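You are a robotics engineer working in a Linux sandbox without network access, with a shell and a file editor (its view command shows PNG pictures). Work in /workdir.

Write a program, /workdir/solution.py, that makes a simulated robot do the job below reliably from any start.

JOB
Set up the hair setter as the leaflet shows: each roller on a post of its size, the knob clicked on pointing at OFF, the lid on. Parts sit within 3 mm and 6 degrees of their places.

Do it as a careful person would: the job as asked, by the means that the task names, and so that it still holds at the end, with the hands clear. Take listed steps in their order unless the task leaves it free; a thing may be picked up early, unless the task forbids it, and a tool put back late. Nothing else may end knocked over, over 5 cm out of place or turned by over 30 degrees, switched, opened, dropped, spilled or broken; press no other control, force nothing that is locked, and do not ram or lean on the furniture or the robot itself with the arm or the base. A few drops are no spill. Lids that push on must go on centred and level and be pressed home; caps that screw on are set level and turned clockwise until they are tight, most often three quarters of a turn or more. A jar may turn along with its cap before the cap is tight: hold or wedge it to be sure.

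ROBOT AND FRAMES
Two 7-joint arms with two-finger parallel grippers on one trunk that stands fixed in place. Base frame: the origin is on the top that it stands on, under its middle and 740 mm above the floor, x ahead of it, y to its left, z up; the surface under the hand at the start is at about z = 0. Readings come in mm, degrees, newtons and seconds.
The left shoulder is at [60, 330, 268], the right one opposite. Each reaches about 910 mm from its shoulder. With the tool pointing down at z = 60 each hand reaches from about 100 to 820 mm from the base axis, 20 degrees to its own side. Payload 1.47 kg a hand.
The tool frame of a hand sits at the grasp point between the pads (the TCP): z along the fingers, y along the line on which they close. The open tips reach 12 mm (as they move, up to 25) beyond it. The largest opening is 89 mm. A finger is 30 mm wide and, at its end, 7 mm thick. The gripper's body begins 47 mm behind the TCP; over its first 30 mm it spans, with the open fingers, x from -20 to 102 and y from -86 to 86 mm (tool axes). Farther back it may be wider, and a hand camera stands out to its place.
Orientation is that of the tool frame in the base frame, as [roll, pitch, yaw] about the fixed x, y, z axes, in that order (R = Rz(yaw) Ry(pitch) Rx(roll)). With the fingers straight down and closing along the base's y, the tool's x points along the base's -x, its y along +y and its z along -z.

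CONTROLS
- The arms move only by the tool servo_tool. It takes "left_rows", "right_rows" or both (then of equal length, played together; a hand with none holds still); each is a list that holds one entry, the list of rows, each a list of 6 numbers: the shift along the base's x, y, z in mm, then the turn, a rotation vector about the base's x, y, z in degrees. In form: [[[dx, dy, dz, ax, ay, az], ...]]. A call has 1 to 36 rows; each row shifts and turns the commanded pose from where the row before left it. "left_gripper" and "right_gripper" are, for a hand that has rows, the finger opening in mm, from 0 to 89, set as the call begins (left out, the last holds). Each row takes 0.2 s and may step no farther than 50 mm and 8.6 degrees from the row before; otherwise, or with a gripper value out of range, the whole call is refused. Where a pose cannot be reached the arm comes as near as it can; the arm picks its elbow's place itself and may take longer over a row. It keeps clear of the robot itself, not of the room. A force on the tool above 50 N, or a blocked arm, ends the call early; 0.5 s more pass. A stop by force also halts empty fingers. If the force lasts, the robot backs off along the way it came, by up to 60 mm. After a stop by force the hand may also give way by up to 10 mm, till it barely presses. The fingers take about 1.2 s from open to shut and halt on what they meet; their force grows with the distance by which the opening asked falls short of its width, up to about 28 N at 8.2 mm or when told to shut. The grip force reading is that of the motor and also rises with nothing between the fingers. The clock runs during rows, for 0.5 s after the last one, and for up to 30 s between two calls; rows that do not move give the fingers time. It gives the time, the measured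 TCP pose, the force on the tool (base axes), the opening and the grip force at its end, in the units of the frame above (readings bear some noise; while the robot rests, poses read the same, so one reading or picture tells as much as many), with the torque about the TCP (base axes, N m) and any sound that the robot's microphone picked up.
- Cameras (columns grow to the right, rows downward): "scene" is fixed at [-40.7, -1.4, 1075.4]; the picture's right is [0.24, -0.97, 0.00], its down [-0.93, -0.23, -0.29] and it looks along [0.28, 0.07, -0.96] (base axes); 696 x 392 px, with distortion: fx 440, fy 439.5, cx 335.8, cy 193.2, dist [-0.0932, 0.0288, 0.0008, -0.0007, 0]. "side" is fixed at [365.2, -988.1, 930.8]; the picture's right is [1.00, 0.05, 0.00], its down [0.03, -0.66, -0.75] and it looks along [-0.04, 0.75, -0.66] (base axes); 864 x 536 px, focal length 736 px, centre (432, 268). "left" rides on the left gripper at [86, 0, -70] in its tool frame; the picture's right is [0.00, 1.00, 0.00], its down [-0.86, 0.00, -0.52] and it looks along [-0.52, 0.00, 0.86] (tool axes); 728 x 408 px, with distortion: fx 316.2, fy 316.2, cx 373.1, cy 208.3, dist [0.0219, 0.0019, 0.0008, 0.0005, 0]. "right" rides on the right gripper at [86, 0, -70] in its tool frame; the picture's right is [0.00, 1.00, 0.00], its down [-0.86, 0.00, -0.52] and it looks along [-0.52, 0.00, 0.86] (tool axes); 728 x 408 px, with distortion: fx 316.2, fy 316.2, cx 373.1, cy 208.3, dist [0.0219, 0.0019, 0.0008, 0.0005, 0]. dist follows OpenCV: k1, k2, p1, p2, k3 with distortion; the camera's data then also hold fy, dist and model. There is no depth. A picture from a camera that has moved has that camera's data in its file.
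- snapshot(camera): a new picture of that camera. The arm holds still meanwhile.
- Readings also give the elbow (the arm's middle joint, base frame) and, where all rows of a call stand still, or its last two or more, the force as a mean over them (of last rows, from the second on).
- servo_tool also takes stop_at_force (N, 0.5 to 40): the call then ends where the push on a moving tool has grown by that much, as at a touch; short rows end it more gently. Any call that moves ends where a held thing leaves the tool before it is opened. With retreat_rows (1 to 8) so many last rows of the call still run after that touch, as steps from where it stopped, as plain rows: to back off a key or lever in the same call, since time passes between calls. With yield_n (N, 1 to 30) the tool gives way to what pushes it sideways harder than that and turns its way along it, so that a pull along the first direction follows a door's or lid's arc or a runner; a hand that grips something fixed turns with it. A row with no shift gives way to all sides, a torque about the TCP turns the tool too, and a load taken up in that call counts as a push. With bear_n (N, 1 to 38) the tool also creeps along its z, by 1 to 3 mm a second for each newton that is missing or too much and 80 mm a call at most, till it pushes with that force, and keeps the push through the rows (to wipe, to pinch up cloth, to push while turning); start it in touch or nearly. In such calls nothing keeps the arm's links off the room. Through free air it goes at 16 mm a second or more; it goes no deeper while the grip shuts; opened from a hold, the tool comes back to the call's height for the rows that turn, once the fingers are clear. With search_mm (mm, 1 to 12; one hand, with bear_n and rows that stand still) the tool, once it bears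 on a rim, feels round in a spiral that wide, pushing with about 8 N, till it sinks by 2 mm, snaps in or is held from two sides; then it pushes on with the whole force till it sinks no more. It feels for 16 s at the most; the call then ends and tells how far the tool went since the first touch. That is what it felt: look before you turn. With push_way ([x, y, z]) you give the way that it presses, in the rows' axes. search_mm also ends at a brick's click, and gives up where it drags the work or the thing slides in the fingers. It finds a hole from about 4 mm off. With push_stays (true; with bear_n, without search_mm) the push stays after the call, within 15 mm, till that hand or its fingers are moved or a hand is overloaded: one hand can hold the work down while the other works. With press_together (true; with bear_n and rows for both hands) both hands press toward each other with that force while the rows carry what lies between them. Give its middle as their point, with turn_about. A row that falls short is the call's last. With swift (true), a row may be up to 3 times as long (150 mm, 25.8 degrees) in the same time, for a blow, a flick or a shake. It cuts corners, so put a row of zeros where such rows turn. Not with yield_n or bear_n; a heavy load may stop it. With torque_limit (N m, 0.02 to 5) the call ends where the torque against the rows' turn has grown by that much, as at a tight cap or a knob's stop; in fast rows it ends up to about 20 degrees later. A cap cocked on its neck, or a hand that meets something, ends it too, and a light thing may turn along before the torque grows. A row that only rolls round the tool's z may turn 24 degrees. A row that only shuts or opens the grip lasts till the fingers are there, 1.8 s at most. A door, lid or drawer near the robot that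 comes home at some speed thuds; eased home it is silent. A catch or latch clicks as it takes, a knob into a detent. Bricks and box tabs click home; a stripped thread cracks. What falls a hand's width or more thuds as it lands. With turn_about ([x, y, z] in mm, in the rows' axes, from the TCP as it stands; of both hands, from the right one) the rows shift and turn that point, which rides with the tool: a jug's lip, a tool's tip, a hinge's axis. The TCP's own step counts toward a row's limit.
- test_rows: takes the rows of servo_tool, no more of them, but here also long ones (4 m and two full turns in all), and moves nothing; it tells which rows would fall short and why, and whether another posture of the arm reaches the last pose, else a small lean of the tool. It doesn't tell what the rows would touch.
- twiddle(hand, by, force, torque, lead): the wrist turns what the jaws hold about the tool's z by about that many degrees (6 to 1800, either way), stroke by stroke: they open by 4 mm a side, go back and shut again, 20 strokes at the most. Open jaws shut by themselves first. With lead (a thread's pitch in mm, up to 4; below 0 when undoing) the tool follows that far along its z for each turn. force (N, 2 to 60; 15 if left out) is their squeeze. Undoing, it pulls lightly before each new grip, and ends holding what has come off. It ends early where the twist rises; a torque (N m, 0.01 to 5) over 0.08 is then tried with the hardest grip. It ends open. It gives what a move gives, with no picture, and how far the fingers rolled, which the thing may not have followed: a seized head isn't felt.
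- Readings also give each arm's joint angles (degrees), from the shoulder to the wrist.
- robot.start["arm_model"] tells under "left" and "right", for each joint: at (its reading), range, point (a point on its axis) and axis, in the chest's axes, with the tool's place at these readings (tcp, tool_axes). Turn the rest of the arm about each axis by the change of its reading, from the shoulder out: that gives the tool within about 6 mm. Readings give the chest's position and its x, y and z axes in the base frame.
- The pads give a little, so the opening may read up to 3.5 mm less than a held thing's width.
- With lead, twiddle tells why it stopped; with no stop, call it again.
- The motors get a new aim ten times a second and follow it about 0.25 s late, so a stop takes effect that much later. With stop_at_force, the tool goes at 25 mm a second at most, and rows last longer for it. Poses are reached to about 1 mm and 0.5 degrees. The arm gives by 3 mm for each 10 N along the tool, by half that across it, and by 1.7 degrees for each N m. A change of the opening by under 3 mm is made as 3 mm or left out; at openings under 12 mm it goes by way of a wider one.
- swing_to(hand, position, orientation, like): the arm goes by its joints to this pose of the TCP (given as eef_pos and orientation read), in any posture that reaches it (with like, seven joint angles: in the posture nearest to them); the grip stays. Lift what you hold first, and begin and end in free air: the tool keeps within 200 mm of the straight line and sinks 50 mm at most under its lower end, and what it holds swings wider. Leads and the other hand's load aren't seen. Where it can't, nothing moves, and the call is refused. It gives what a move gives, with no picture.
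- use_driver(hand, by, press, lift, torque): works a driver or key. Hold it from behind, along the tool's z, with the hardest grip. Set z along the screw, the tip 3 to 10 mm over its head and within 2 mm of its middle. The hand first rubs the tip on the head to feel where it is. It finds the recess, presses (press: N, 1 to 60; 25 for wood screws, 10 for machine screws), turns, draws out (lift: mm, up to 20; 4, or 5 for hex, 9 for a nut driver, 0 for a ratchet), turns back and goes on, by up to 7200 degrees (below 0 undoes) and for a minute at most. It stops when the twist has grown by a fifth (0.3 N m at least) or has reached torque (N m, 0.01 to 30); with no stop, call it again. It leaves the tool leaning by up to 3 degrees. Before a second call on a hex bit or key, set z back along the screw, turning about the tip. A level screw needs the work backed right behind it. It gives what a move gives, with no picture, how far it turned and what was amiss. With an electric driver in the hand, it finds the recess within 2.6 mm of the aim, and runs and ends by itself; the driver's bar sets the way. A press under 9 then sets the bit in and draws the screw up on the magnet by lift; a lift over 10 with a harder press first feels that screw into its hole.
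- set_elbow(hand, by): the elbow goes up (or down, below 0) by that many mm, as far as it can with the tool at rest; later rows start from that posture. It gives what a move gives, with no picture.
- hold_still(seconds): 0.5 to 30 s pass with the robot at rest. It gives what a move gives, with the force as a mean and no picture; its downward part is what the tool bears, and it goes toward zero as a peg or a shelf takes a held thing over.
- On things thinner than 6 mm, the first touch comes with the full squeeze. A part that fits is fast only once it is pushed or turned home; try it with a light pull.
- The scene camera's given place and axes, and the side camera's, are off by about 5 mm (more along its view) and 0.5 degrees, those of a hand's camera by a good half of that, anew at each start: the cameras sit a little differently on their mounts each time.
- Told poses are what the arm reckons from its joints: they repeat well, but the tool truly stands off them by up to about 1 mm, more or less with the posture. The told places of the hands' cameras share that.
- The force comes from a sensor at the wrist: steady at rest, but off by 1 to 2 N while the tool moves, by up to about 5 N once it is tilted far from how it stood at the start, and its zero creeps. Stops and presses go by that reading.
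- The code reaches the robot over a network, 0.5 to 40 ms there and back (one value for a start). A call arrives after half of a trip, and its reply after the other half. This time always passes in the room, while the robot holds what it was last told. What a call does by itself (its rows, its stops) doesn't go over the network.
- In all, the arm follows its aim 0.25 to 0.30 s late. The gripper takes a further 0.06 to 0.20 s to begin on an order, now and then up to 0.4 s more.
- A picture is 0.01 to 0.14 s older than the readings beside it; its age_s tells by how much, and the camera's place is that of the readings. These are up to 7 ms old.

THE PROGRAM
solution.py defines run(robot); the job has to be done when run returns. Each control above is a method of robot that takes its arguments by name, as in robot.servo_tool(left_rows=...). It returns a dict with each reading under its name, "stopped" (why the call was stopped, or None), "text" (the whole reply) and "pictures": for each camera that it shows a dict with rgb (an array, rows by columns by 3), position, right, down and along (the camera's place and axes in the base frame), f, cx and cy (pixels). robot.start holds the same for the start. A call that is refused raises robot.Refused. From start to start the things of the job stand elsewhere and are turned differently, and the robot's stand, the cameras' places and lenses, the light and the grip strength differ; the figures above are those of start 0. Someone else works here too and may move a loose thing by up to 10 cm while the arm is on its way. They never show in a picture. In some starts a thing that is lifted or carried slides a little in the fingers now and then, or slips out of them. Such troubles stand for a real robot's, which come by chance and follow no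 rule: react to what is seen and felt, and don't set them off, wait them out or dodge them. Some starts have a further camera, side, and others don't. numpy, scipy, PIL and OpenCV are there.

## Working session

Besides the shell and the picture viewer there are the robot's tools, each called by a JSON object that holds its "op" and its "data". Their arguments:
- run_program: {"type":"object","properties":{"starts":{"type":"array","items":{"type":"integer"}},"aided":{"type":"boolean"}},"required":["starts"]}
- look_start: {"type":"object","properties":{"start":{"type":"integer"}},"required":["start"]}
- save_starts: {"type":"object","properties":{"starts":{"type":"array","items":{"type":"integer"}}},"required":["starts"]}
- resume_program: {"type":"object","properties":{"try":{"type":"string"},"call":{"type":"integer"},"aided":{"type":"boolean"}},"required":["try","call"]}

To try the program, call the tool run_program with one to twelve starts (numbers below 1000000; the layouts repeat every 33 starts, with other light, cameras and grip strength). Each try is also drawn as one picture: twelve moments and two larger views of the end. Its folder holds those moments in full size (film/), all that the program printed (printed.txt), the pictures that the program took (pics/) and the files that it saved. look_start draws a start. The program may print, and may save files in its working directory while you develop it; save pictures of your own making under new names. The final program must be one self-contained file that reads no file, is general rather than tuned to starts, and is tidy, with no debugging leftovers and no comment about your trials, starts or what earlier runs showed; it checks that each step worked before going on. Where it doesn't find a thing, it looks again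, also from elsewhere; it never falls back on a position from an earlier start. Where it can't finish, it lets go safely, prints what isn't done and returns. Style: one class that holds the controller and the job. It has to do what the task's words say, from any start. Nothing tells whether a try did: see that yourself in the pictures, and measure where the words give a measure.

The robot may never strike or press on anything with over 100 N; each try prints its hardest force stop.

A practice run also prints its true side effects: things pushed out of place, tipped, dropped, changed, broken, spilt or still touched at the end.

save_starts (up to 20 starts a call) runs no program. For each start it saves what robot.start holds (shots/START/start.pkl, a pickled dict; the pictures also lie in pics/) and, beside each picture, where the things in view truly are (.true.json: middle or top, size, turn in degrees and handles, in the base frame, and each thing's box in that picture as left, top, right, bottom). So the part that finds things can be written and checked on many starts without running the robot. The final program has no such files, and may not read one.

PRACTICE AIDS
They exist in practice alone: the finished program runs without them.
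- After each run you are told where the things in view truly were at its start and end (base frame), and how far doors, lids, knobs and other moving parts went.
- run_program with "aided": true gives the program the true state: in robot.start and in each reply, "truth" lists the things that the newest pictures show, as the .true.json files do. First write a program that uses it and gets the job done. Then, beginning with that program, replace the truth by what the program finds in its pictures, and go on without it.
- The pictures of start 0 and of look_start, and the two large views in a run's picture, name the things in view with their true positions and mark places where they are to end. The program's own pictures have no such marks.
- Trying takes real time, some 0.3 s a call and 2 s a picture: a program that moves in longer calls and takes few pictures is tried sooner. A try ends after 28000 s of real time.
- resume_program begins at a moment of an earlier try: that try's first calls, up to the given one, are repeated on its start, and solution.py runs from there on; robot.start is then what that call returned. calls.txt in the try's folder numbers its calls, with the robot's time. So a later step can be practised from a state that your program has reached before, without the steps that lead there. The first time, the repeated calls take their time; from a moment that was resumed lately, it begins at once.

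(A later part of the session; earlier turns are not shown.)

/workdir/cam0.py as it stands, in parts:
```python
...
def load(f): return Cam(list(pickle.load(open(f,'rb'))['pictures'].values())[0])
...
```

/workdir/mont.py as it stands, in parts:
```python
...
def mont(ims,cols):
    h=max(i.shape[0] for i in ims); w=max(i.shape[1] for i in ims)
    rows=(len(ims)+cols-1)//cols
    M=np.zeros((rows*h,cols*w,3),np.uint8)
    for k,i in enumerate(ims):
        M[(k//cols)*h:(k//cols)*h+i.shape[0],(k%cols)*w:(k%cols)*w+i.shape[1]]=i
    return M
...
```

View /workdir/tmp/a.png

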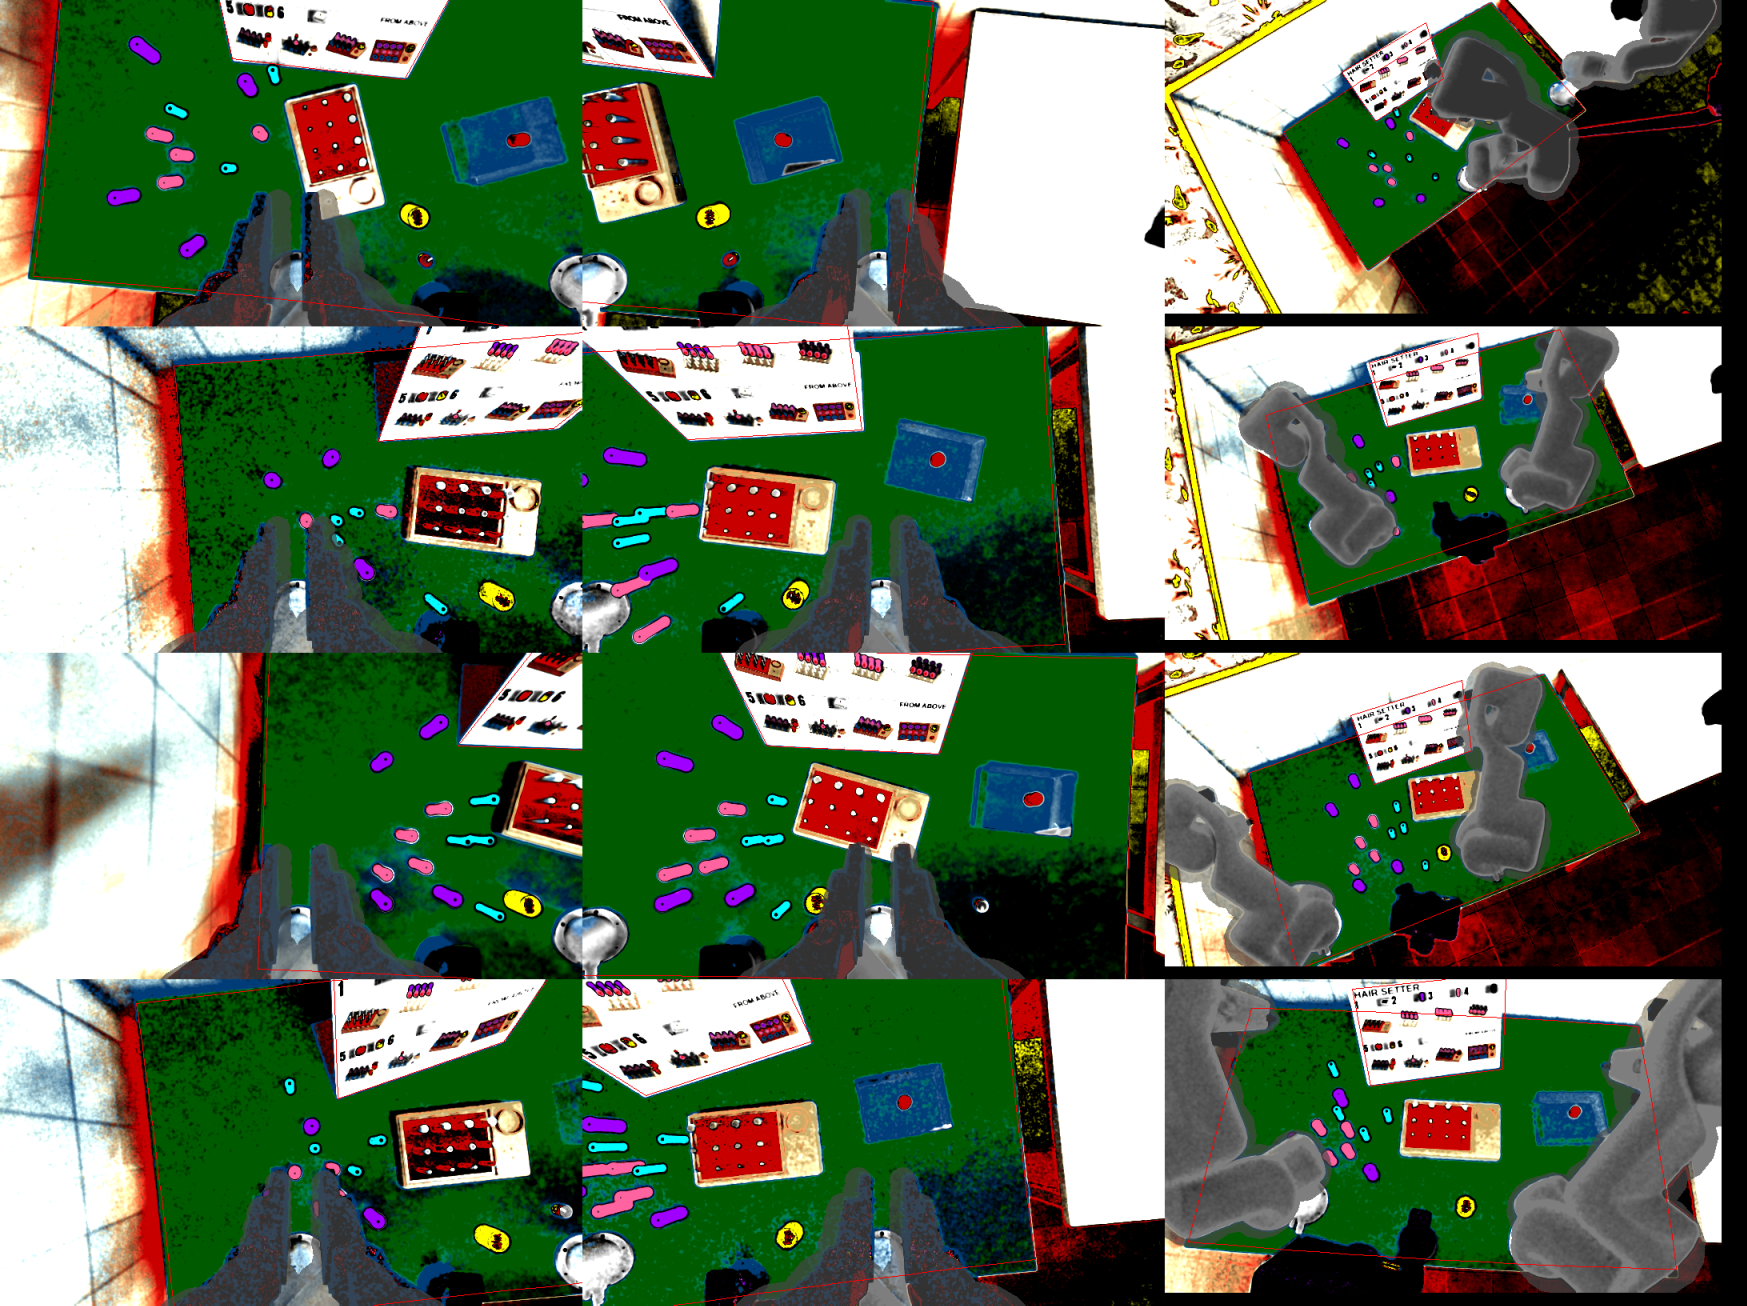

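```bash
cd /workdir && ls && cat build.sh && cat src/a_geom.py
```

```text
build.sh
cam0.py
core.py
kin0.py
lib0.py
logs.py
mont.py
mp.py
pics
plotlay.py
rec.py
runs
shots
solution.py
src
start0
t1.py
t2.py
t3.py
t4.py
t5.py
t6.py
tmp
truth.py
zero.py
#!/bin/bash
# build.sh [dev-tail files]: solution.py from the parts; core.py is the importable copy
cd /workdir; cat src/[a-z]_*.py > core.py; cat core.py "$@" > solution.py
"""Sets up the hair setter in the leaflet's order: large, medium and small rollers, knob, clip holder, lid.

Lengths are in mm and angles in degrees. A pose is a 4 x 4 matrix. A thing's frame lies in the middle of its
underside, with z up along its axis. The setter's frame lies on the table under the middle of its hot plate, with x
toward the knob's end and y toward the large posts.
"""
from itertools import product
from types import SimpleNamespace as Record

import cv2
import numpy as np
from scipy.spatial.transform import Rotation

# ---------------------------------------------------------------- geometry

UP = np.array([0., 0, 1])


def rot(axis, degrees):
    """Rotation matrices about 'x', 'y' or 'z'."""
    angle = np.radians(np.asarray(degrees, float))
    i, j = {'x': (1, 2), 'y': (2, 0), 'z': (0, 1)}[axis]
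    m = np.broadcast_to(np.eye(3), angle.shape + (3, 3)).copy()
    m[..., i, i] = m[..., j, j] = np.cos(angle)
    m[..., j, i] = np.sin(angle)
    m[..., i, j] = -np.sin(angle)
    return m


def make_pose(place=(0, 0, 0), axes=np.eye(3)):
    place = np.asarray(place, float)
    pose = np.zeros(np.broadcast_shapes(place.shape[:-1], axes.shape[:-2]) + (4, 4))
    pose[..., :3, :3], pose[..., :3, 3], pose[..., 3, 3] = axes, place, 1
    return pose


def shifted(pose, by):
    return make_pose(by) @ pose


def nudged(pose, step):
    """The pose after a shift and a turn (six numbers) in its own axes."""
    return pose @ make_pose(step[:3], Rotation.from_rotvec(step[3:], degrees=True).as_matrix())


def carry(pose, points):
    """Points (n x 3) of the pose's frame, in the outer frame."""
    return np.asarray(points, float) @ np.swapaxes(pose[..., :3, :3], -1, -2) + pose[..., None, :3, 3]


def step_between(start, goal):
    """Shift and rotation vector, in the outer axes, that lead from one pose to another."""
    turn = Rotation.from_matrix(goal[..., :3, :3] @ np.swapaxes(start[..., :3, :3], -1, -2))
    return np.concatenate([goal[..., :3, 3] - start[..., :3, 3], turn.as_rotvec(degrees=True)], -1)


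def length(vectors):
    return np.linalg.norm(vectors, axis=-1)


def unit(vectors):
    return vectors / np.maximum(length(vectors), 1e-9)[..., None]


def wrap(degrees, period=360):
    return (degrees + period / 2) % period - period / 2


def yaw_of(pose):
    return np.degrees(np.arctan2(pose[1, 0], pose[0, 0]))


def lean_of(pose):
    return np.degrees(np.arccos(np.clip(pose[2, 2], -1, 1)))


def circle(radius, z, count, x=0., y=0.):
    angle = np.arange(count) * 2 * np.pi / count
    return np.stack([x + radius * np.cos(angle), y + radius * np.sin(angle), np.full(count, float(z))], 1)


def solid(pose, x, y, z, radius=0.):
    """An upright prism in the pose's frame: the box with these ranges, widened all round by the radius."""
    low, high = np.array([np.broadcast_to(v, 2) for v in (x, y, z)], float).T
    return Record(pose=pose @ make_pose((low + high) / 2), half=(high - low) / 2, radius=radius)


def distance(points, solids, limit=90.):
    """Signed distance from each point to the nearest solid, up to the limit."""
    flat = points.reshape(-1, 3)
    nearest = np.full(len(flat), limit)
    low, high = flat.min(0) - limit, flat.max(0) + limit
    for body in solids:
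        axes, middle = body.pose[:3, :3], body.pose[:3, 3]
        extent = np.abs(axes) @ (body.half + [body.radius, body.radius, 0])
        if (middle + extent < low).any() or (middle - extent > high).any():
            continue
        x, y, z = (np.abs((flat - middle) @ axes) - body.half).T
        side = np.hypot(np.maximum(x, 0), np.maximum(y, 0)) + np.minimum(np.maximum(x, y), 0) - body.radius
        whole = np.hypot(np.maximum(side, 0), np.maximum(z, 0)) + np.minimum(np.maximum(side, z), 0)
        nearest = np.minimum(nearest, whole)
    return nearest.reshape(points.shape[:-1])


# ---------------------------------------------------------------- the robot's build

HANDS = ('left', 'right')
SIDE = {'left': 1, 'right': -1}
JOINT_LOW = np.array([-175., -116, -175, -3, -175, -95, -175])
JOINT_HIGH = np.array([175., 118, 175, 181, 175, 178, 175])
LINKS = np.array([[0, 0, 0], [0, 0, 0], [0, 0, 293], [52.5, 0, 0], [-77.5, 0, 342.5], [0, 0, 0], [-76, 0, 97]])
FLANGE_TO_TOOL = make_pose([0, 0, 149.85], rot('z', 180))
DOWN = rot('x', 180)

# Spheres round the right arm (the left is its mirror image): link, x, y, z, radius.
ARM_SPHERES = np.array([
    (0, 0, 0, -60, 50), (0, 0, 0, 0, 55), (0, 0, 70, 0, 56),
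    (1, 0, 72, 55, 54), (1, 0, 70, 112, 56), (1, 0, 10, 108, 52), (1, 0, 0, 165, 48),
    (2, 0, 0, -80, 48), (2, 25, 12, -35, 52), (2, 52, 20, 0, 50), (2, 52, -25, 0, 48), (2, 52, -68, 0, 50),
    (3, -40, -75, 38, 44), (3, -77, -62, 78, 50), (3, -77, -5, 85, 52), (3, -77, 0, 135, 48), (3, -77, 0, 180, 48),
    (4, 0, -35, -125, 42), (4, 0, -62, -80, 36), (4, 0, -60, -35, 38), (4, 0, -50, 0, 44),
    (5, 0, 10, 0, 48), (5, -38, 0, 10, 48), (5, -76, 0, -10, 46), (5, -76, 0, 35, 44), (5, -76, 0, 80, 46)], float)
ARM_LINK = ARM_SPHERES[:, 0].astype(int)

# What stands fixed: the arms' columns with their feet, and the mast with its foot, bracket and head.
TRUNK = [solid(np.eye(4), 60, y, z, radius) for y in (330, -330) for z, radius in (((0, 12), 64), ((0, 230), 48))] + [
    solid(np.eye(4), -10, 0, (0, 50), 48), solid(np.eye(4), (-120, 73), (-27, 27), (84, 105)),
    solid(np.eye(4), -8, 0, (0, 90), 38), solid(make_pose([-4, 0, 104], rot('y', -11)), 0, 0, (0, 660), 20),
    solid(np.eye(4), (-210, -60), (-110, 110), (670, 870))]


def shoulder(hand):
    return np.array([60., 330 * SIDE[hand], 268])


def joint_signs(hand):
    """Turns readings into angles about +z and +y of each link, and back."""
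    return np.where(np.arange(7) % 2, 1., -SIDE[hand])


def link_poses(hand, joints):
    """Poses of the seven links and of the tool."""
    joints = np.asarray(joints, float)
    pose, poses = make_pose(shoulder(hand)), []
    for k in range(7):
        pose = pose @ make_pose(LINKS[k], rot('zy'[k % 2], joints[..., k]))
        poses.append(pose)
    return np.stack(poses + [pose @ FLANGE_TO_TOOL], -3)


def postures(hand, tool):
    """Elbow-up joint angles that reach a tool pose, and how far each swings the elbow aside, the least first."""
    upper, fore = LINKS[2] + LINKS[3], LINKS[4]
    q7 = np.arange(-170., 171)
    link6 = tool @ np.linalg.inv(make_pose(LINKS[6], rot('z', q7)) @ FLANGE_TO_TOOL)
    wrist = link6[:, :3, 3] - shoulder(hand)
    bend = (length(wrist) ** 2 - upper @ upper - fore @ fore) / (2 * length(upper) * length(fore))
    q4 = np.degrees(np.arccos(np.clip(bend, -.99, .99)) + np.arctan2(upper[0], upper[2]) - np.arctan2(fore[0], fore[2]))
    elbow_turn = rot('y', q4)
    span = unit(upper + elbow_turn @ fore)
    hinge = np.broadcast_to([0., 1, 0], span.shape)
    triangle = np.stack([span, hinge, np.cross(span, hinge)], -1)
    forearm = np.einsum('nij,ni->nj', triangle, elbow_turn[:, :, 2])
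    # The arm's triangle turns about the line from shoulder to wrist till the forearm is square to the wrist's hinge.
    line, wrist_hinge = unit(wrist), link6[:, :3, 1]
    along = (wrist_hinge * line).sum(1)
    across = wrist_hinge - along[:, None] * line
    cos = -forearm[:, 0] * along / (forearm[:, 2] * np.maximum(length(across), 1e-9))
    sideways = np.cross(line, unit(across))
    sin = np.sqrt(np.clip(1 - cos ** 2, 0, 1)) * np.sign(sideways[:, 2])
    outward = cos[:, None] * unit(across) + sin[:, None] * sideways
    link3 = np.stack([line, np.cross(outward, line), outward], -1) @ triangle.transpose(0, 2, 1)
    rest = (link3 @ elbow_turn).transpose(0, 2, 1) @ link6[:, :3, :3]
    way = np.where(link3[:, 2, 0] < 0, 1, -1)
    q1, q2, q3, q5, q6 = np.degrees([
        np.arctan2(way * link3[:, 1, 2], way * link3[:, 0, 2]), way * np.arccos(np.clip(link3[:, 2, 2], -1, 1)),
        np.arctan2(way * link3[:, 2, 1], -way * link3[:, 2, 0]), np.arctan2(-rest[:, 0, 1], rest[:, 1, 1]),
        np.arctan2(-rest[:, 2, 0], rest[:, 2, 2])])
    joints = np.stack([q1, q2, q3, q4, q5, q6, q7], 1)
    aside = np.degrees(np.arccos(np.clip(outward[:, 2] / np.maximum(length(line[:, :2]), 1e-9), -1, 1)))
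    good = (np.abs(bend) < .97) & (np.abs(cos) < 1) & (aside < 65) & (np.abs(q5) < 110) & (q6 > 12) & in_range(joints)
    kept = []
    for k in sorted(np.flatnonzero(good), key=lambda k: aside[k]):
        if all(abs(q7[k] - q7[other]) > 11 for other in kept):
            kept.append(k)
    return joints[kept[:9]], aside[kept[:9]]


def in_range(joints, margin=4):
    return ((joints > JOINT_LOW + margin) & (joints < JOINT_HIGH - margin)).all(-1)


def follow(hand, joints, tools):
    """The postures that lead from each of these postures along the tool poses, and whether they keep up."""
    trail, kept_up = [], True
    for tool in tools:
        for _ in range(3):
            links = link_poses(hand, joints)
            axes = np.stack([links[:, k, :3, 2 - k % 2] for k in range(7)], 1)
            lever = links[:, 7:, :3, 3] - links[:, :7, :3, 3]
            jacobian = np.concatenate([np.radians(np.cross(axes, lever)), axes], -1)
            error = step_between(links[:, 7], tool)
            gram = jacobian.transpose(0, 2, 1) @ jacobian + 1e-3 * np.eye(6)
            joints = joints + (jacobian @ np.linalg.solve(gram, error[..., None]))[..., 0]
        kept_up = kept_up & (length(error) < .5) & in_range(joints, 2.5) & (joints[:, 3] > 35)
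        trail.append(joints)
    return np.stack(trail, 1), kept_up


def tip_reach(opening):
    """How far the finger tips stand out beyond the TCP."""
    return np.sqrt(55 ** 2 - (opening / 2 - 9) ** 2) - 30


def hand_spheres(opening):
    """Spheres (x, y, z, radius) round the fingers, the gripper's body and the camera, in the tool's frame."""
    tip, half = tip_reach(opening), opening / 2
    finger = [(x, half + 3.5, tip - z, 4) for x in (-11.5, -4, 4, 11.5) for z in (4, 11, 19, 28, 38)]
    finger += [(x, half + 9, tip - z, 5.5) for x in (-5, 5) for z in (16, 24, 33, 44)]
    finger += [(0, half + y, tip - z, radius) for y, z, radius in ((8, 52, 15), (24, 62, 13), (38, 73, 13))]
    body = [(x, y, -62, 20) for x in (-6, 16) for y in (-35, -12, 12, 35)]
    body += [(3, y, z, 44) for y in (-16, 16) for z in (-97, -135)]
    body += [(-43, 0, -101, 30), (92, 0, -82, 25), (58, 0, -108, 16)]
    return np.array(finger + [(x, -y, z, radius) for x, y, z, radius in finger] + body)


def arm_spheres(hand, links):
    """Middles of the spheres round an arm whose links have these poses."""
    local = ARM_SPHERES[:, None, 1:4] * [1, -SIDE[hand], 1]
    return carry(links[..., ARM_LINK, :, :], local)[..., 0, :]


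def gap_between(middles, radii, other_middles, other_radii):
    """The least gap between two sets of spheres."""
    gaps = length(middles[..., :, None, :] - other_middles[..., None, :, :]) - radii[:, None] - other_radii
    return gaps.min((-1, -2))
```

```bash
cd /workdir && cat src/b_things.py src/c_vision.py
```

```text
# ---------------------------------------------------------------- the hair setter's build

DECK, PLATE, RIM, POST_TOP, SHAFT_TOP, RING_TOP = 40., 42., 47., 92., 53., 50.
PLATE_HALF, RIM_HALF, LID_HALF, LID_TOP = (92., 68.), (99., 75.), (97., 73.), 70.
POST_COLUMNS = (-69., -23., 23., 69.)
SHAFT, RING, RING_RADIUS = (140., -40.), (140., 40.), 26.
ROLLERS = ('large', 'medium', 'small')
ORDER = ROLLERS + ('knob', 'holder', 'lid')

# radius and height: of the round part that is gripped; depth: how far the finger tips go below its top;
# seat, entry: heights of its underside when it is home, and where it first meets its place.
PARTS = {
    'large': Record(count=4, colour='purple', radius=16., height=62., depth=20, seat=PLATE, entry=POST_TOP,
                    row=44., post=9.5, post_flat=7.7),
    'medium': Record(count=4, colour='pink', radius=13., height=62., depth=20, seat=PLATE, entry=POST_TOP,
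                     row=0., post=7., post_flat=4.7),
    'small': Record(count=4, colour='teal', radius=10.5, height=62., depth=20, seat=PLATE, entry=POST_TOP,
                    row=-44., post=5., post_flat=2.5),
    'knob': Record(count=1, colour='brown', radius=15., height=18., depth=13, seat=DECK + 1, entry=SHAFT_TOP),
    'holder': Record(count=1, colour='yellow', radius=25., height=36., depth=18, seat=DECK, entry=RING_TOP),
    'lid': Record(count=1, colour='brown', radius=14., height=95., depth=18, seat=DECK, entry=RIM)}


def places(kind):
    """Where things of this kind belong, in the setter's frame. The knob's x axis is its pointer."""
    part = PARTS[kind]
    if kind in ROLLERS:
        return [make_pose([x, part.row, part.seat]) for x in POST_COLUMNS]
    middle = {'knob': SHAFT, 'holder': RING, 'lid': (0, 0)}[kind]
    return [make_pose([*middle, part.seat], rot('z', 90 if kind == 'knob' else 0))]


def setter_solids(pose):
    x, y = RIM_HALF
    solids = [solid(pose, (-97, 174), (-79, 79), (0, DECK), 6), solid(pose, *SHAFT, (0, SHAFT_TOP), 3)]
    solids += [solid(pose, (s * x, s * (x + 3))[::s], (-y - 3, y + 3), (0, RIM)) for s in (1, -1)]
    solids += [solid(pose, (-x, x), (s * y, s * (y + 3))[::s], (0, RIM)) for s in (1, -1)]
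    return solids + [solid(pose, column, PARTS[kind].row, (0, POST_TOP - 1), PARTS[kind].post)
                     for kind in ROLLERS for column in POST_COLUMNS]


def thing_solids(thing):
    part = PARTS[thing.kind]
    solids = [solid(thing.pose, 0, 0, (0, part.height), part.radius)]
    if thing.kind == 'lid':
        solids.append(solid(thing.pose, (-LID_HALF[0], LID_HALF[0]), (-LID_HALF[1], LID_HALF[1]), (0, LID_TOP)))
    return solids


def thing_spheres(kind, held):
    """Small spheres on the outline of a thing that has this pose in the tool's frame."""
    part = PARTS[kind]
    if kind == 'lid':
        points = np.concatenate([rectangle(*LID_HALF, z, 16, 0)[0] for z in (1, LID_TOP / 2, LID_TOP)])
    else:
        points = np.concatenate([circle(part.radius, z, 10) for z in (1, part.height / 2, part.height)])
    return np.c_[carry(held, points), np.ones(len(points))]


def rectangle(half_x, half_y, z, spacing, inset=3):
    """Points along a rectangle's sides, and their outward normals."""
    points, normals = [], []
    for turn, (out, along) in zip((0, 90, 180, 270), ((half_x, half_y), (half_y, half_x)) * 2):
        run = np.linspace(inset - along, along - inset, int(2 * along / spacing) + 1)
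        points.append(np.stack([np.full_like(run, out), run, np.full_like(run, z)], 1) @ rot('z', turn).T)
        normals.append(np.tile(rot('z', turn)[:, 0], (len(run), 1)))
    return np.concatenate(points), np.concatenate(normals)


def leaflet_solids(pose):
    """The leaflet's frame lies in the middle of its lower edge, with x toward its back."""
    return [solid(pose @ make_pose([-8, 0, 0], rot('y', 29)), (0, 50), (-222, 222), (0, 318)),
            solid(pose, (120, 200), (-222, 222), (0, 220))]


# ---------------------------------------------------------------- pictures

# Hues as log(red / green) and log(blue / green), less those of the table top.
HUES = {'purple': (.40, .62), 'pink': (.54, .30), 'teal': (-.55, .15), 'yellow': (.24, -.32), 'brown': (.33, -.01)}
MAP_X, MAP_Y = (-100, 900), (-1050, 1050)


def make_view(camera, picture):
    """A picture with its camera's data. Its layers are the two hues and the log of the brightness."""
    axes = Rotation.from_matrix(np.array([picture[k] for k in ('right', 'down', 'along')], float).T).as_matrix()
    red, green, blue = cv2.split(np.log(cv2.GaussianBlur(picture['rgb'].astype(np.float32), (0, 0), .6) + 4))
    lens = np.array([[picture['f'], 0, picture['cx']], [0, picture.get('fy', picture['f']), picture['cy']], [0, 0, 1]])
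    return Record(camera=camera, pose=make_pose(picture['position'], axes), lens=lens, rgb=picture['rgb'],
                  distortion=np.array(picture.get('dist', np.zeros(5)), float),
                  layers=cv2.merge([red - green, blue - green, (red + green + blue) / 3]),
                  free=np.ones(red.shape, np.float32))


def project(view, points, pose=None):
    """Pixels of points; those that lie far outside the camera's field get a pixel far outside the picture."""
    pose = view.pose if pose is None else pose
    local = (points - pose[:3, 3]) @ pose[:3, :3]
    x, y = np.moveaxis(local[..., :2] / np.maximum(local[..., 2:], 1e-3), -1, 0)
    k1, k2, p1, p2, k3 = view.distortion
    r = np.minimum(x * x + y * y, 4)
    gain = 1 + r * (k1 + r * (k2 + r * k3))
    bent = np.stack([x * gain + 2 * p1 * x * y + p2 * (r + 2 * x * x),
                     y * gain + 2 * p2 * x * y + p1 * (r + 2 * y * y)], -1)
    return np.where(r[..., None] < 4, bent * view.lens.diagonal()[:2] + view.lens[:2, 2], -9999)


def sample(image, pixels):
    """The image's values at pixels (an array whose last axis holds column and row); zero outside it."""
    grid = pixels.astype(np.float32).reshape(-1, pixels.shape[-2], 2)
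    return cv2.remap(image, grid, None, cv2.INTER_LINEAR).reshape(pixels.shape[:-1] + image.shape[2:])


def hide_spheres(view, middles, radii):
    """Marks what these spheres cover as not to be trusted."""
    for middle, radius in zip(middles, radii):
        sight = middle - view.pose[:3, 3]
        if length(sight) > 1.3 * radius:
            first = unit(np.cross(sight, view.pose[:3, 0]))
            ring = circle(radius / np.sqrt(1 - (radius / length(sight)) ** 2), 0, 16)
            pixels = project(view, middle + ring @ np.array([first, np.cross(unit(sight), first), UP]))
            pixels = pixels[pixels[:, 0] > -9999]
            if len(pixels) > 2:
                cv2.fillConvexPoly(view.free, pixels.round().astype(np.int32), 0)


def ramp(value, low, high):
    return np.clip((value - low) / (high - low), 0, 1).astype(np.float32)


def table_tone(view):
    """The layers' values on the table top: the commonest hue between the arms."""
    pixels = project(view, ground((60, 460), (-390, 390), 8, 0))
    tones = sample(cv2.blur(view.layers, (3, 3)), pixels)[sample(view.free, pixels) > .99]
    if len(tones) < 300:
        return None
    alike = length(tones[::20, None, :2] - tones[:, :2]) < .03
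    return np.median(tones[alike[alike.sum(1).argmax()]], 0)


def sort_colours(view, tone):
    """Sets, for each colour, how much each pixel looks like it (0 to 1)."""
    smooth = cv2.GaussianBlur(view.layers, (0, 0), 1)
    table = (length(smooth[..., :2] - tone[:2]) < .045) & (view.free > 0)
    if table.mean() > .04:
        tone = np.median(smooth[table], 0)
    view.layers = view.layers - tone.astype(np.float32)
    hue, light = view.layers[..., :2], view.layers[..., 2]
    view.colours = {}
    for name, typical in HUES.items():
        way = unit(np.array(typical))
        along, off = hue @ way, np.abs(hue @ [-way[1], way[0]])
        view.colours[name] = ramp(along / np.hypot(*typical), .4, .65) * ramp(np.arctan2(off, along), .36, .2)
    view.colours['brown'] *= ramp(light, .3, .05)
    soft = smooth[..., :2] - tone[:2]
    view.colours['table'] = ramp(length(soft), .055, .03)
    view.colours['tint'] = ramp(length(soft - (.08, .035)), .075, .05) * ramp(light, .4, .25)
    view.colours['cream'] = ramp(length(soft - (.15, .03)), .09, .05) * ramp(light, -.2, .1)
    view.colours['white'] = ramp(length(soft - (.13, .11)), .09, .05) * ramp(light, -.1, .2)


def ground(xs, ys, cell, z):
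    """A level grid of points."""
    x, y = np.meshgrid(np.arange(*xs, cell), np.arange(*ys, cell), indexing='ij')
    return np.stack([x, y, np.full(x.shape, float(z))], -1)


def colour_map(views, points, colours):
    """How much of each colour the views show at these points, and how many views show them."""
    total, seen = 0, 0
    for view in views:
        pixels = project(view, points)
        free = sample(view.free, pixels)
        total = total + np.stack([sample(view.colours[name], pixels) * free for name in colours])
        seen = seen + free
    return total / np.maximum(seen, 1e-3), seen


def best_match(views, z, colours, pattern, reach, yaws, cell=5):
    """The level pose at which a pattern of weights for the colours fits best, and how well (1 is perfect)."""
    points = ground(MAP_X, MAP_Y, cell, z)
    maps, _ = colour_map(views, points, colours)
    patch = ground((-reach, reach + 1), (-reach, reach + 1), cell, 0)
    best, best_score = None, -np.inf
    for yaw in yaws:
        x, y, _ = np.moveaxis(patch @ rot('z', yaw), -1, 0)
        weights = np.array(pattern(x, y), np.float32)
        score = sum(cv2.filter2D(layer, -1, weight, borderType=cv2.BORDER_CONSTANT)
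                    for layer, weight in zip(maps, weights)) / weights.max(0).sum()
        if score.max() > best_score:
            at = np.unravel_index(score.argmax(), score.shape)
            best, best_score = make_pose(points[at] * [1, 1, 0], rot('z', yaw)), score.max()
    return best, best_score


def find_setter(views):
    def pattern(x, y):
        plate = (np.abs(x) < PLATE_HALF[0]) & (np.abs(y) < PLATE_HALF[1])
        body = (np.abs(x - 39) < 141) & (np.abs(y) < 85)
        around = (np.abs(x - 39) < 156) & (np.abs(y) < 100) & ~body
        deck = body & ~plate
        return 1. * plate - deck, 1. * deck - .5 * plate - .5 * around, .5 * around - body
    return best_match(views, PLATE, ('brown', 'cream', 'table'), pattern, 220, np.arange(0, 360, 3))


def find_leaflet(views):
    def pattern(x, y):
        sheet = (x > 0) & (x < 25) & (np.abs(y) < 210)
        around = (x > -25) & (x < 15) & (np.abs(y) < 245) & ~sheet
        return 1. * sheet - around, .5 * around - sheet
    return best_match(views, 0, ('white', 'table'), pattern, 250, np.arange(-40, 41, 1.5))


def find_table(views):
    """The table top as a solid."""
    points = ground(MAP_X, MAP_Y, 5, 0)
    shown = np.max([colour_map([view], points, ('table',))[0][0] for view in views], 0)
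    top = cv2.morphologyEx((cv2.blur(shown, (3, 3)) > .7).astype(np.uint8), cv2.MORPH_OPEN, np.ones((5, 5)))
    _, labels, stats, _ = cv2.connectedComponentsWithStats(top)
    cells = points[labels == 1 + stats[1:, cv2.CC_STAT_AREA].argmax()]
    boxes = [(np.percentile(cells @ rot('z', yaw), (.2, 99.8), axis=0), yaw) for yaw in np.arange(-25, 25, .5)]
    box, yaw = min(boxes, key=lambda entry: np.ptp(entry[0][:, 0]) * np.ptp(entry[0][:, 1]))
    return solid(make_pose(axes=rot('z', yaw)), box[:, 0], box[:, 1], (-50, 0))
```

```bash
cd /workdir && cat truth.py rec.py logs.py t6.py mont.py cam0.py; ls runs; ls runs/003_start0 runs/004_start0 runs/005_start38
```

```text
import json,glob,pickle,numpy as np
def truth(n):
    out=[]
    for f in sorted(glob.glob(f'shots/{n}/pics/*.true.json')):
        for t in json.load(open(f))['things']:
            if not any(o['name']==t['name'] and np.allclose(o['centre'],t['centre'],atol=2) for o in out): out.append(t)
    return out
def start(n): return pickle.load(open(f'shots/{n}/start.pkl','rb'))


import pickle as _pk, time as _tm
class Rec:
    def __init__(s,r):
        s._r=r; s.Refused=r.Refused; s.start=r.start; s.log=[('start',{},s._slim(r.start),0)]; s.t0=_tm.time(); s.truth=r.start.get('truth')
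    def _slim(s,v):
        v=dict(v); v['pictures']={k:{a:(cv2.imencode('.png',b)[1] if a=='rgb' else b) for a,b in p.items()} for k,p in v.get('pictures',{}).items() if k!='side'}
        return v
    def __getattr__(s,n):
        def f(**kw):
            try: v=getattr(s._r,n)(**kw)
            except s.Refused as e:
                s.log.append((n,kw,{'refused':str(e)},_tm.time()-s.t0)); raise
            s.truth=v.get('truth',s.truth)
            s.log.append((n,kw,s._slim(v),_tm.time()-s.t0)); return v
        return f
    def note(s,tag,**kw): s.log.append(('note',dict(kw,tag=tag),{},_tm.time()-s.t0))
    def save(s): _pk.dump(s.log,open('log.pkl','wb'))
import pickle,cv2,glob
def log(d):
    L=pickle.load(open(glob.glob(f'/workdir/runs/{d}*/log.pkl')[0],'rb'))
    for e in L:
        for p in e[2].get('pictures',{}).values(): p['rgb']=cv2.imdecode(p['rgb'],1)
    return L
from core import *
from logs import *
from truth import *
from mont import mont
import time
def views_of(items):
    V=[]
    for cam,pic,st in items:
        v=make_view(cam,pic)
        for h in HANDS:
            links=link_poses(h,np.array(st[h+'_joint angles'])*joint_signs(h)); hs=hand_spheres(st[h+'_opening'])
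            hide_spheres(v,arm_spheres(h,links),ARM_SPHERES[:,4]+8); hide_spheres(v,carry(links[7],hs[:,:3]),hs[:,3]+2)
        t=table_tone(v)
        if t is not None: sort_colours(v,t); V.append(v)
    return V
def survey(n):
    L=log(f'005_start{n}'); st=[e[2] for e in L if e[0]=='hold_still'][0]
    return views_of([(e[1]['camera'],e[2]['pictures'][e[1]['camera']],st) for e in L if e[0]=='snapshot'])
PAL={'purple':(255,0,160),'pink':(160,100,255),'teal':(255,255,0),'yellow':(0,255,255),'brown':(0,0,200),'table':(0,90,0),'tint':(120,60,0),'cream':(100,170,200),'white':(255,255,255)}
def paint(v): return np.clip(sum(v.colours[k][...,None]*np.array(c) for k,c in PAL.items())*(0.3+0.7*v.free[...,None])+50*(1-v.free[...,None]),0,255).astype(np.uint8)
if __name__=='__main__':
  ims=[]
  for n in (38,39,42,43,53,54,59,62):
    t=time.time(); V=survey(n); B,s=find_setter(V); Lf,s2=find_leaflet(V); T=find_table(V)
    tb=[x for x in truth(n%33) if 'base' in x['name']][0]
    print(n,(carry(B,[[40,0,0]])[0,:2]-tb['centre'][:2]).round(),wrap(yaw_of(B)-tb['yaw']).round(),round(s,2),'leaf',Lf[:2,3],yaw_of(Lf).round(),round(s2,2),'table',T.pose[:2,3].round(),yaw_of(T.pose).round(1),T.half.round(),round(time.time()-t,1))
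    for v in V:
        im=paint(v)
        for P in (carry(Lf,[[0,-210,0],[0,210,0],[150,210,268],[150,-210,268]]),carry(T.pose,rectangle(*T.half[:2],25,50,0)[0])):
            uv=project(v,P); uv=uv[uv[:,0]>-9999]; cv2.polylines(im,[uv.astype(np.int32)],True,(0,0,255),1)
        if n in(38,39,43,53): ims.append(im)
  cv2.imwrite('tmp/a.png',cv2.resize(mont(ims,3),None,fx=0.8,fy=0.8,interpolation=cv2.INTER_AREA))
import pickle,sys,cv2,numpy as np
def mont(ims,cols):
    h=max(i.shape[0] for i in ims); w=max(i.shape[1] for i in ims)
    rows=(len(ims)+cols-1)//cols
    M=np.zeros((rows*h,cols*w,3),np.uint8)
    for k,i in enumerate(ims):
        M[(k//cols)*h:(k//cols)*h+i.shape[0],(k%cols)*w:(k%cols)*w+i.shape[1]]=i
    return M
if __name__=='__main__':
    cam=sys.argv[1]; out=sys.argv[2]; cols=int(sys.argv[3])
    ims=[]
    for n in sys.argv[4:]:
        s=pickle.load(open(f'shots/{n}/start.pkl','rb'))
        if cam not in s['pictures']: print(n,'no',cam); continue
        im=s['pictures'][cam]['rgb'][:,:,::-1].copy()
        cv2.putText(im,n,(5,20),0,0.7,(0,255,255),2)
        ims.append(im)
    cv2.imwrite(out,mont(ims,cols))
import numpy as np, cv2, pickle
class Cam:
    def __init__(s,d):
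        s.rgb=d['rgb']; s.c=np.array(d['position'],float)
        R=np.array([d['right'],d['down'],d['along']],float); u,_,v=np.linalg.svd(R); s.R=u@v
        s.K=np.array([[d['f'],0,d['cx']],[0,d.get('fy',d['f']),d['cy']],[0,0,1.]]); s.d=np.array(d.get('dist',np.zeros(5)),float)
    def proj(s,P):
        P=np.asarray(P,float); X=(P-s.c)@s.R.T; z=np.maximum(X[...,2],1e-3); x=X[...,0]/z; y=X[...,1]/z
        r=x*x+y*y; k1,k2,p1,p2,k3=s.d; g=1+k1*r+k2*r*r+k3*r**3
        return np.stack([s.K[0,0]*(x*g+2*p1*x*y+p2*(r+2*x*x))+s.K[0,2],s.K[1,1]*(y*g+p1*(r+2*y*y)+2*p2*x*y)+s.K[1,2]],-1)
    def ray(s,uv):
        n=cv2.undistortPoints(np.array(uv,float).reshape(-1,1,2),s.K,s.d).reshape(-1,2)
        d=np.c_[n,np.ones(len(n))]@s.R
        return (d/np.linalg.norm(d,axis=1,keepdims=True)).reshape(np.shape(uv)[:-1]+(3,))
    def atz(s,uv,z):
        d=s.ray(uv); return s.c+d*((z-s.c[2])/d[...,2:])
    def plane(s,o,a,b,ra,rb,res):
        A,B=np.meshgrid(np.arange(ra[0],ra[1],res),np.arange(rb[0],rb[1],res))
        uv=s.proj(np.array(o)+A[...,None]*np.array(a)+B[...,None]*np.array(b)).astype(np.float32)
        return cv2.remap(s.rgb,uv[...,0],uv[...,1],cv2.INTER_CUBIC)
def load(f): return Cam(list(pickle.load(open(f,'rb'))['pictures'].values())[0])
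def tri(obs):
    A=0;b=0
    for c,uv in obs:
        d=c.ray(uv); M=np.eye(3)-np.outer(d,d); A=A+M; b=b+M@c.c
    return np.linalg.solve(A,b)
def grid(im,ra,rb,res,step):
    im=im[:,:,::-1].copy(); o=im.copy()
    for a in range(int(np.ceil(ra[0]/step))*step,int(ra[1]),step):
        x=int(round((a-ra[0])/res)); cv2.line(o,(x,0),(x,9999),(0,255,255),1)
    for a in range(int(np.ceil(rb[0]/step))*step,int(rb[1]),step):
        x=int(round((a-rb[0])/res)); cv2.line(o,(0,x),(9999,x),(0,255,255),1)
    im=cv2.addWeighted(im,0.75,o,0.25,0)
    for a in range(int(np.ceil(ra[0]/step))*step,int(ra[1]),step): cv2.putText(im,str(a),(int((a-ra[0])/res),12),0,0.4,(0,255,255))
    for a in range(int(np.ceil(rb[0]/step))*step,int(rb[1]),step): cv2.putText(im,str(a),(0,int((a-rb[0])/res)),0,0.4,(0,255,255))
    return im
003_start0
004_start0
005_start38
005_start39
005_start42
005_start43
005_start53
005_start54
005_start59
005_start62
006_start0
007_start0
runs/003_start0:
base0.pkl
base1.pkl
base2.pkl
base3.pkl
base4.pkl
base5.pkl
calls.txt
clip0.pkl
clip1.pkl
film
film.png
knob0.pkl
knob1.pkl
leaf1.pkl
leaf2.pkl
leaf3.pkl
leaf4.pkl
lid0.pkl
lid1.pkl
mid.pkl
pics
printed.txt
solution.py

runs/004_start0:
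calls.txt
film
film.png
g0.pkl
g26.pkl
g40.pkl
g60.pkl
g89.pkl
gb.pkl
gs.pkl
mast0.pkl
mast1.pkl
mast2.pkl
mast3.pkl
pics
printed.txt
scene0.pkl
scene1.pkl
side0.pkl
side1.pkl
solution.py
state0.pkl
stateg0.pkl
stateg26.pkl
stateg40.pkl
stateg60.pkl
stateg89.pkl
stategb.pkl
stategs.pkl

runs/005_start38:
calls.txt
film
film.png
log.pkl
out.txt
pics
printed.txt
solution.py
```

```bash
cd /workdir && cat > tmp/v.py <<'E'
import sys; sys.path.insert(0,'.')
from cam0 import *; from mont import mont
ims=[load(f'runs/003_start0/{n}.pkl').rgb[:,:,::-1] for n in ('base0','base1','lid0','knob0','clip0','base3')]
cv2.imwrite('tmp/a.png',mont(ims,2))
E
python tmp/v.py; cat lib0.py; cat runs/005_start38/solution.py | tail -40
```

```text
import numpy as np, cv2, pickle
from scipy.spatial.transform import Rotation as Rot
def Rdown(yaw=0,pitch=0):
    # yaw 0: camera toward -x, looking toward +x; pitch>0: fingers swing forward
    return Rot.from_euler('z',yaw,degrees=True).as_matrix()@Rot.from_euler('y',-pitch,degrees=True).as_matrix()@np.diag([-1.,1,-1])
class Ex:
    def __init__(s,robot):
        s.r=robot; s.last=robot.start; s.n=0
    def pose(s,h):
        return np.array(s.last[h+'_eef_pos']),Rot.from_euler('xyz',s.last[h+'_orientation'],degrees=True).as_matrix()
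    def servo(s,h,rows,grip=None,**kw):
        a={h+'_rows':[[list(map(float,r)) for r in rows]]}
        if grip is not None: a[h+'_gripper']=grip
        s.last=s.r.servo_tool(**a,**kw)
        return s.last
    def move(s,h,p,R=None,step=40,grip=None,**kw):
        p0,R0=s.pose(h)
        if R is None: R=R0
        d=np.array(p,float)-p0; w=Rot.from_matrix(R@R0.T).as_rotvec(degrees=True)
        n=int(max(1,np.ceil(np.linalg.norm(d)/step),np.ceil(np.linalg.norm(w)/8)))
        rows=[np.r_[d,w]/n]*n
        while rows:
            s.servo(h,rows[:36],grip,**kw); rows=rows[36:]
            if s.last['stopped']: break
        s.rep(h,p)
    def rep(s,h,p=None):
        L=s.last
        print('t',L['t'],h,None if p is None else np.round(p,1),'->',L[h+'_eef_pos'],L[h+'_orientation'],'F',L[h+'_wrist_force'],'T',L[h+'_torque'],'op',L[h+'_opening'],L[h+'_grip_force'],'q',L[h+'_joint angles'],L['stopped'])
    def snap(s,cam,name):
        r=s.r.snapshot(camera=cam)
        pickle.dump({k:v for k,v in r.items()},open(name+'.pkl','wb'))
        return r
    def look(s,h,target,dist,yaw,pitch,name):
        R=Rdown(yaw,pitch)
        along=R@np.array([-0.515,0,0.857]); cam=np.array(target)-along*dist
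        s.move(h,cam-R@np.array([86,0,-70]),R)
        return s.snap(h,name)
Ex.swing=swing
def camat(s,h,cam,target,up):
    al=unit(np.array(target,float)-cam); rt=unit(np.cross(al,up)); dn=np.cross(al,rt)
    C=np.array([[0,1,0],[-0.8572,0,-0.515],[-0.515,0,0.8572]]).T
    R=np.stack([rt,dn,al],1)@C.T
    R=Rot.from_matrix(R).as_matrix()
    return s.swing(h,np.array(cam,float)-R@np.array([86,0,-70.]),R)
Ex.camat=camat


import pickle as _pk, time as _tm
class Rec:
    def __init__(s,r):
        s._r=r; s.Refused=r.Refused; s.start=r.start; s.log=[('start',{},s._slim(r.start),0)]; s.t0=_tm.time(); s.truth=r.start.get('truth')
    def _slim(s,v):
        v=dict(v); v['pictures']={k:{a:(cv2.imencode('.png',b)[1] if a=='rgb' else b) for a,b in p.items()} for k,p in v.get('pictures',{}).items() if k!='side'}
        return v
    def __getattr__(s,n):
        def f(**kw):
            try: v=getattr(s._r,n)(**kw)
            except s.Refused as e:
                s.log.append((n,kw,{'refused':str(e)},_tm.time()-s.t0)); raise
            s.truth=v.get('truth',s.truth)
            s.log.append((n,kw,s._slim(v),_tm.time()-s.t0)); return v
        return f
    def note(s,tag,**kw): s.log.append(('note',dict(kw,tag=tag),{},_tm.time()-s.t0))
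    def save(s): _pk.dump(s.log,open('log.pkl','wb'))
def run(robot):
    robot=Rec(robot); e=Ex(robot)
    import builtins,io,contextlib
    with contextlib.redirect_stdout(open('out.txt','w')):
      for h,y in (('left',330),('right',-330)):
        p,R=e.pose(h); p[2]=420; e.move(h,p,grip=14,step=48)
        e.camat(h,[330,y,620],[330,y,0],[1,0,0])
      e.last=robot.hold_still(seconds=0.5)
      for c in ('left','right','scene'): robot.snapshot(camera=c)
      e.swing('left',[330,200,300],Rdown(150))
      for d in ([0,0,0],[0.3,0,0],[0.3,0,0],[0.3,0,0],[-0.3,0,0],[-0.3,0,0],[-0.3,0,0],[0,0.5,0],[0,0.5,0],[0,-1,0],[0,0,-40],[0,0,0],[0,0,40],[0,0,0]):
        e.servo('left',[d+[0,0,0]]); print(d,e.last['left_eef_pos'],e.last['left_orientation'])
    robot.save()
```

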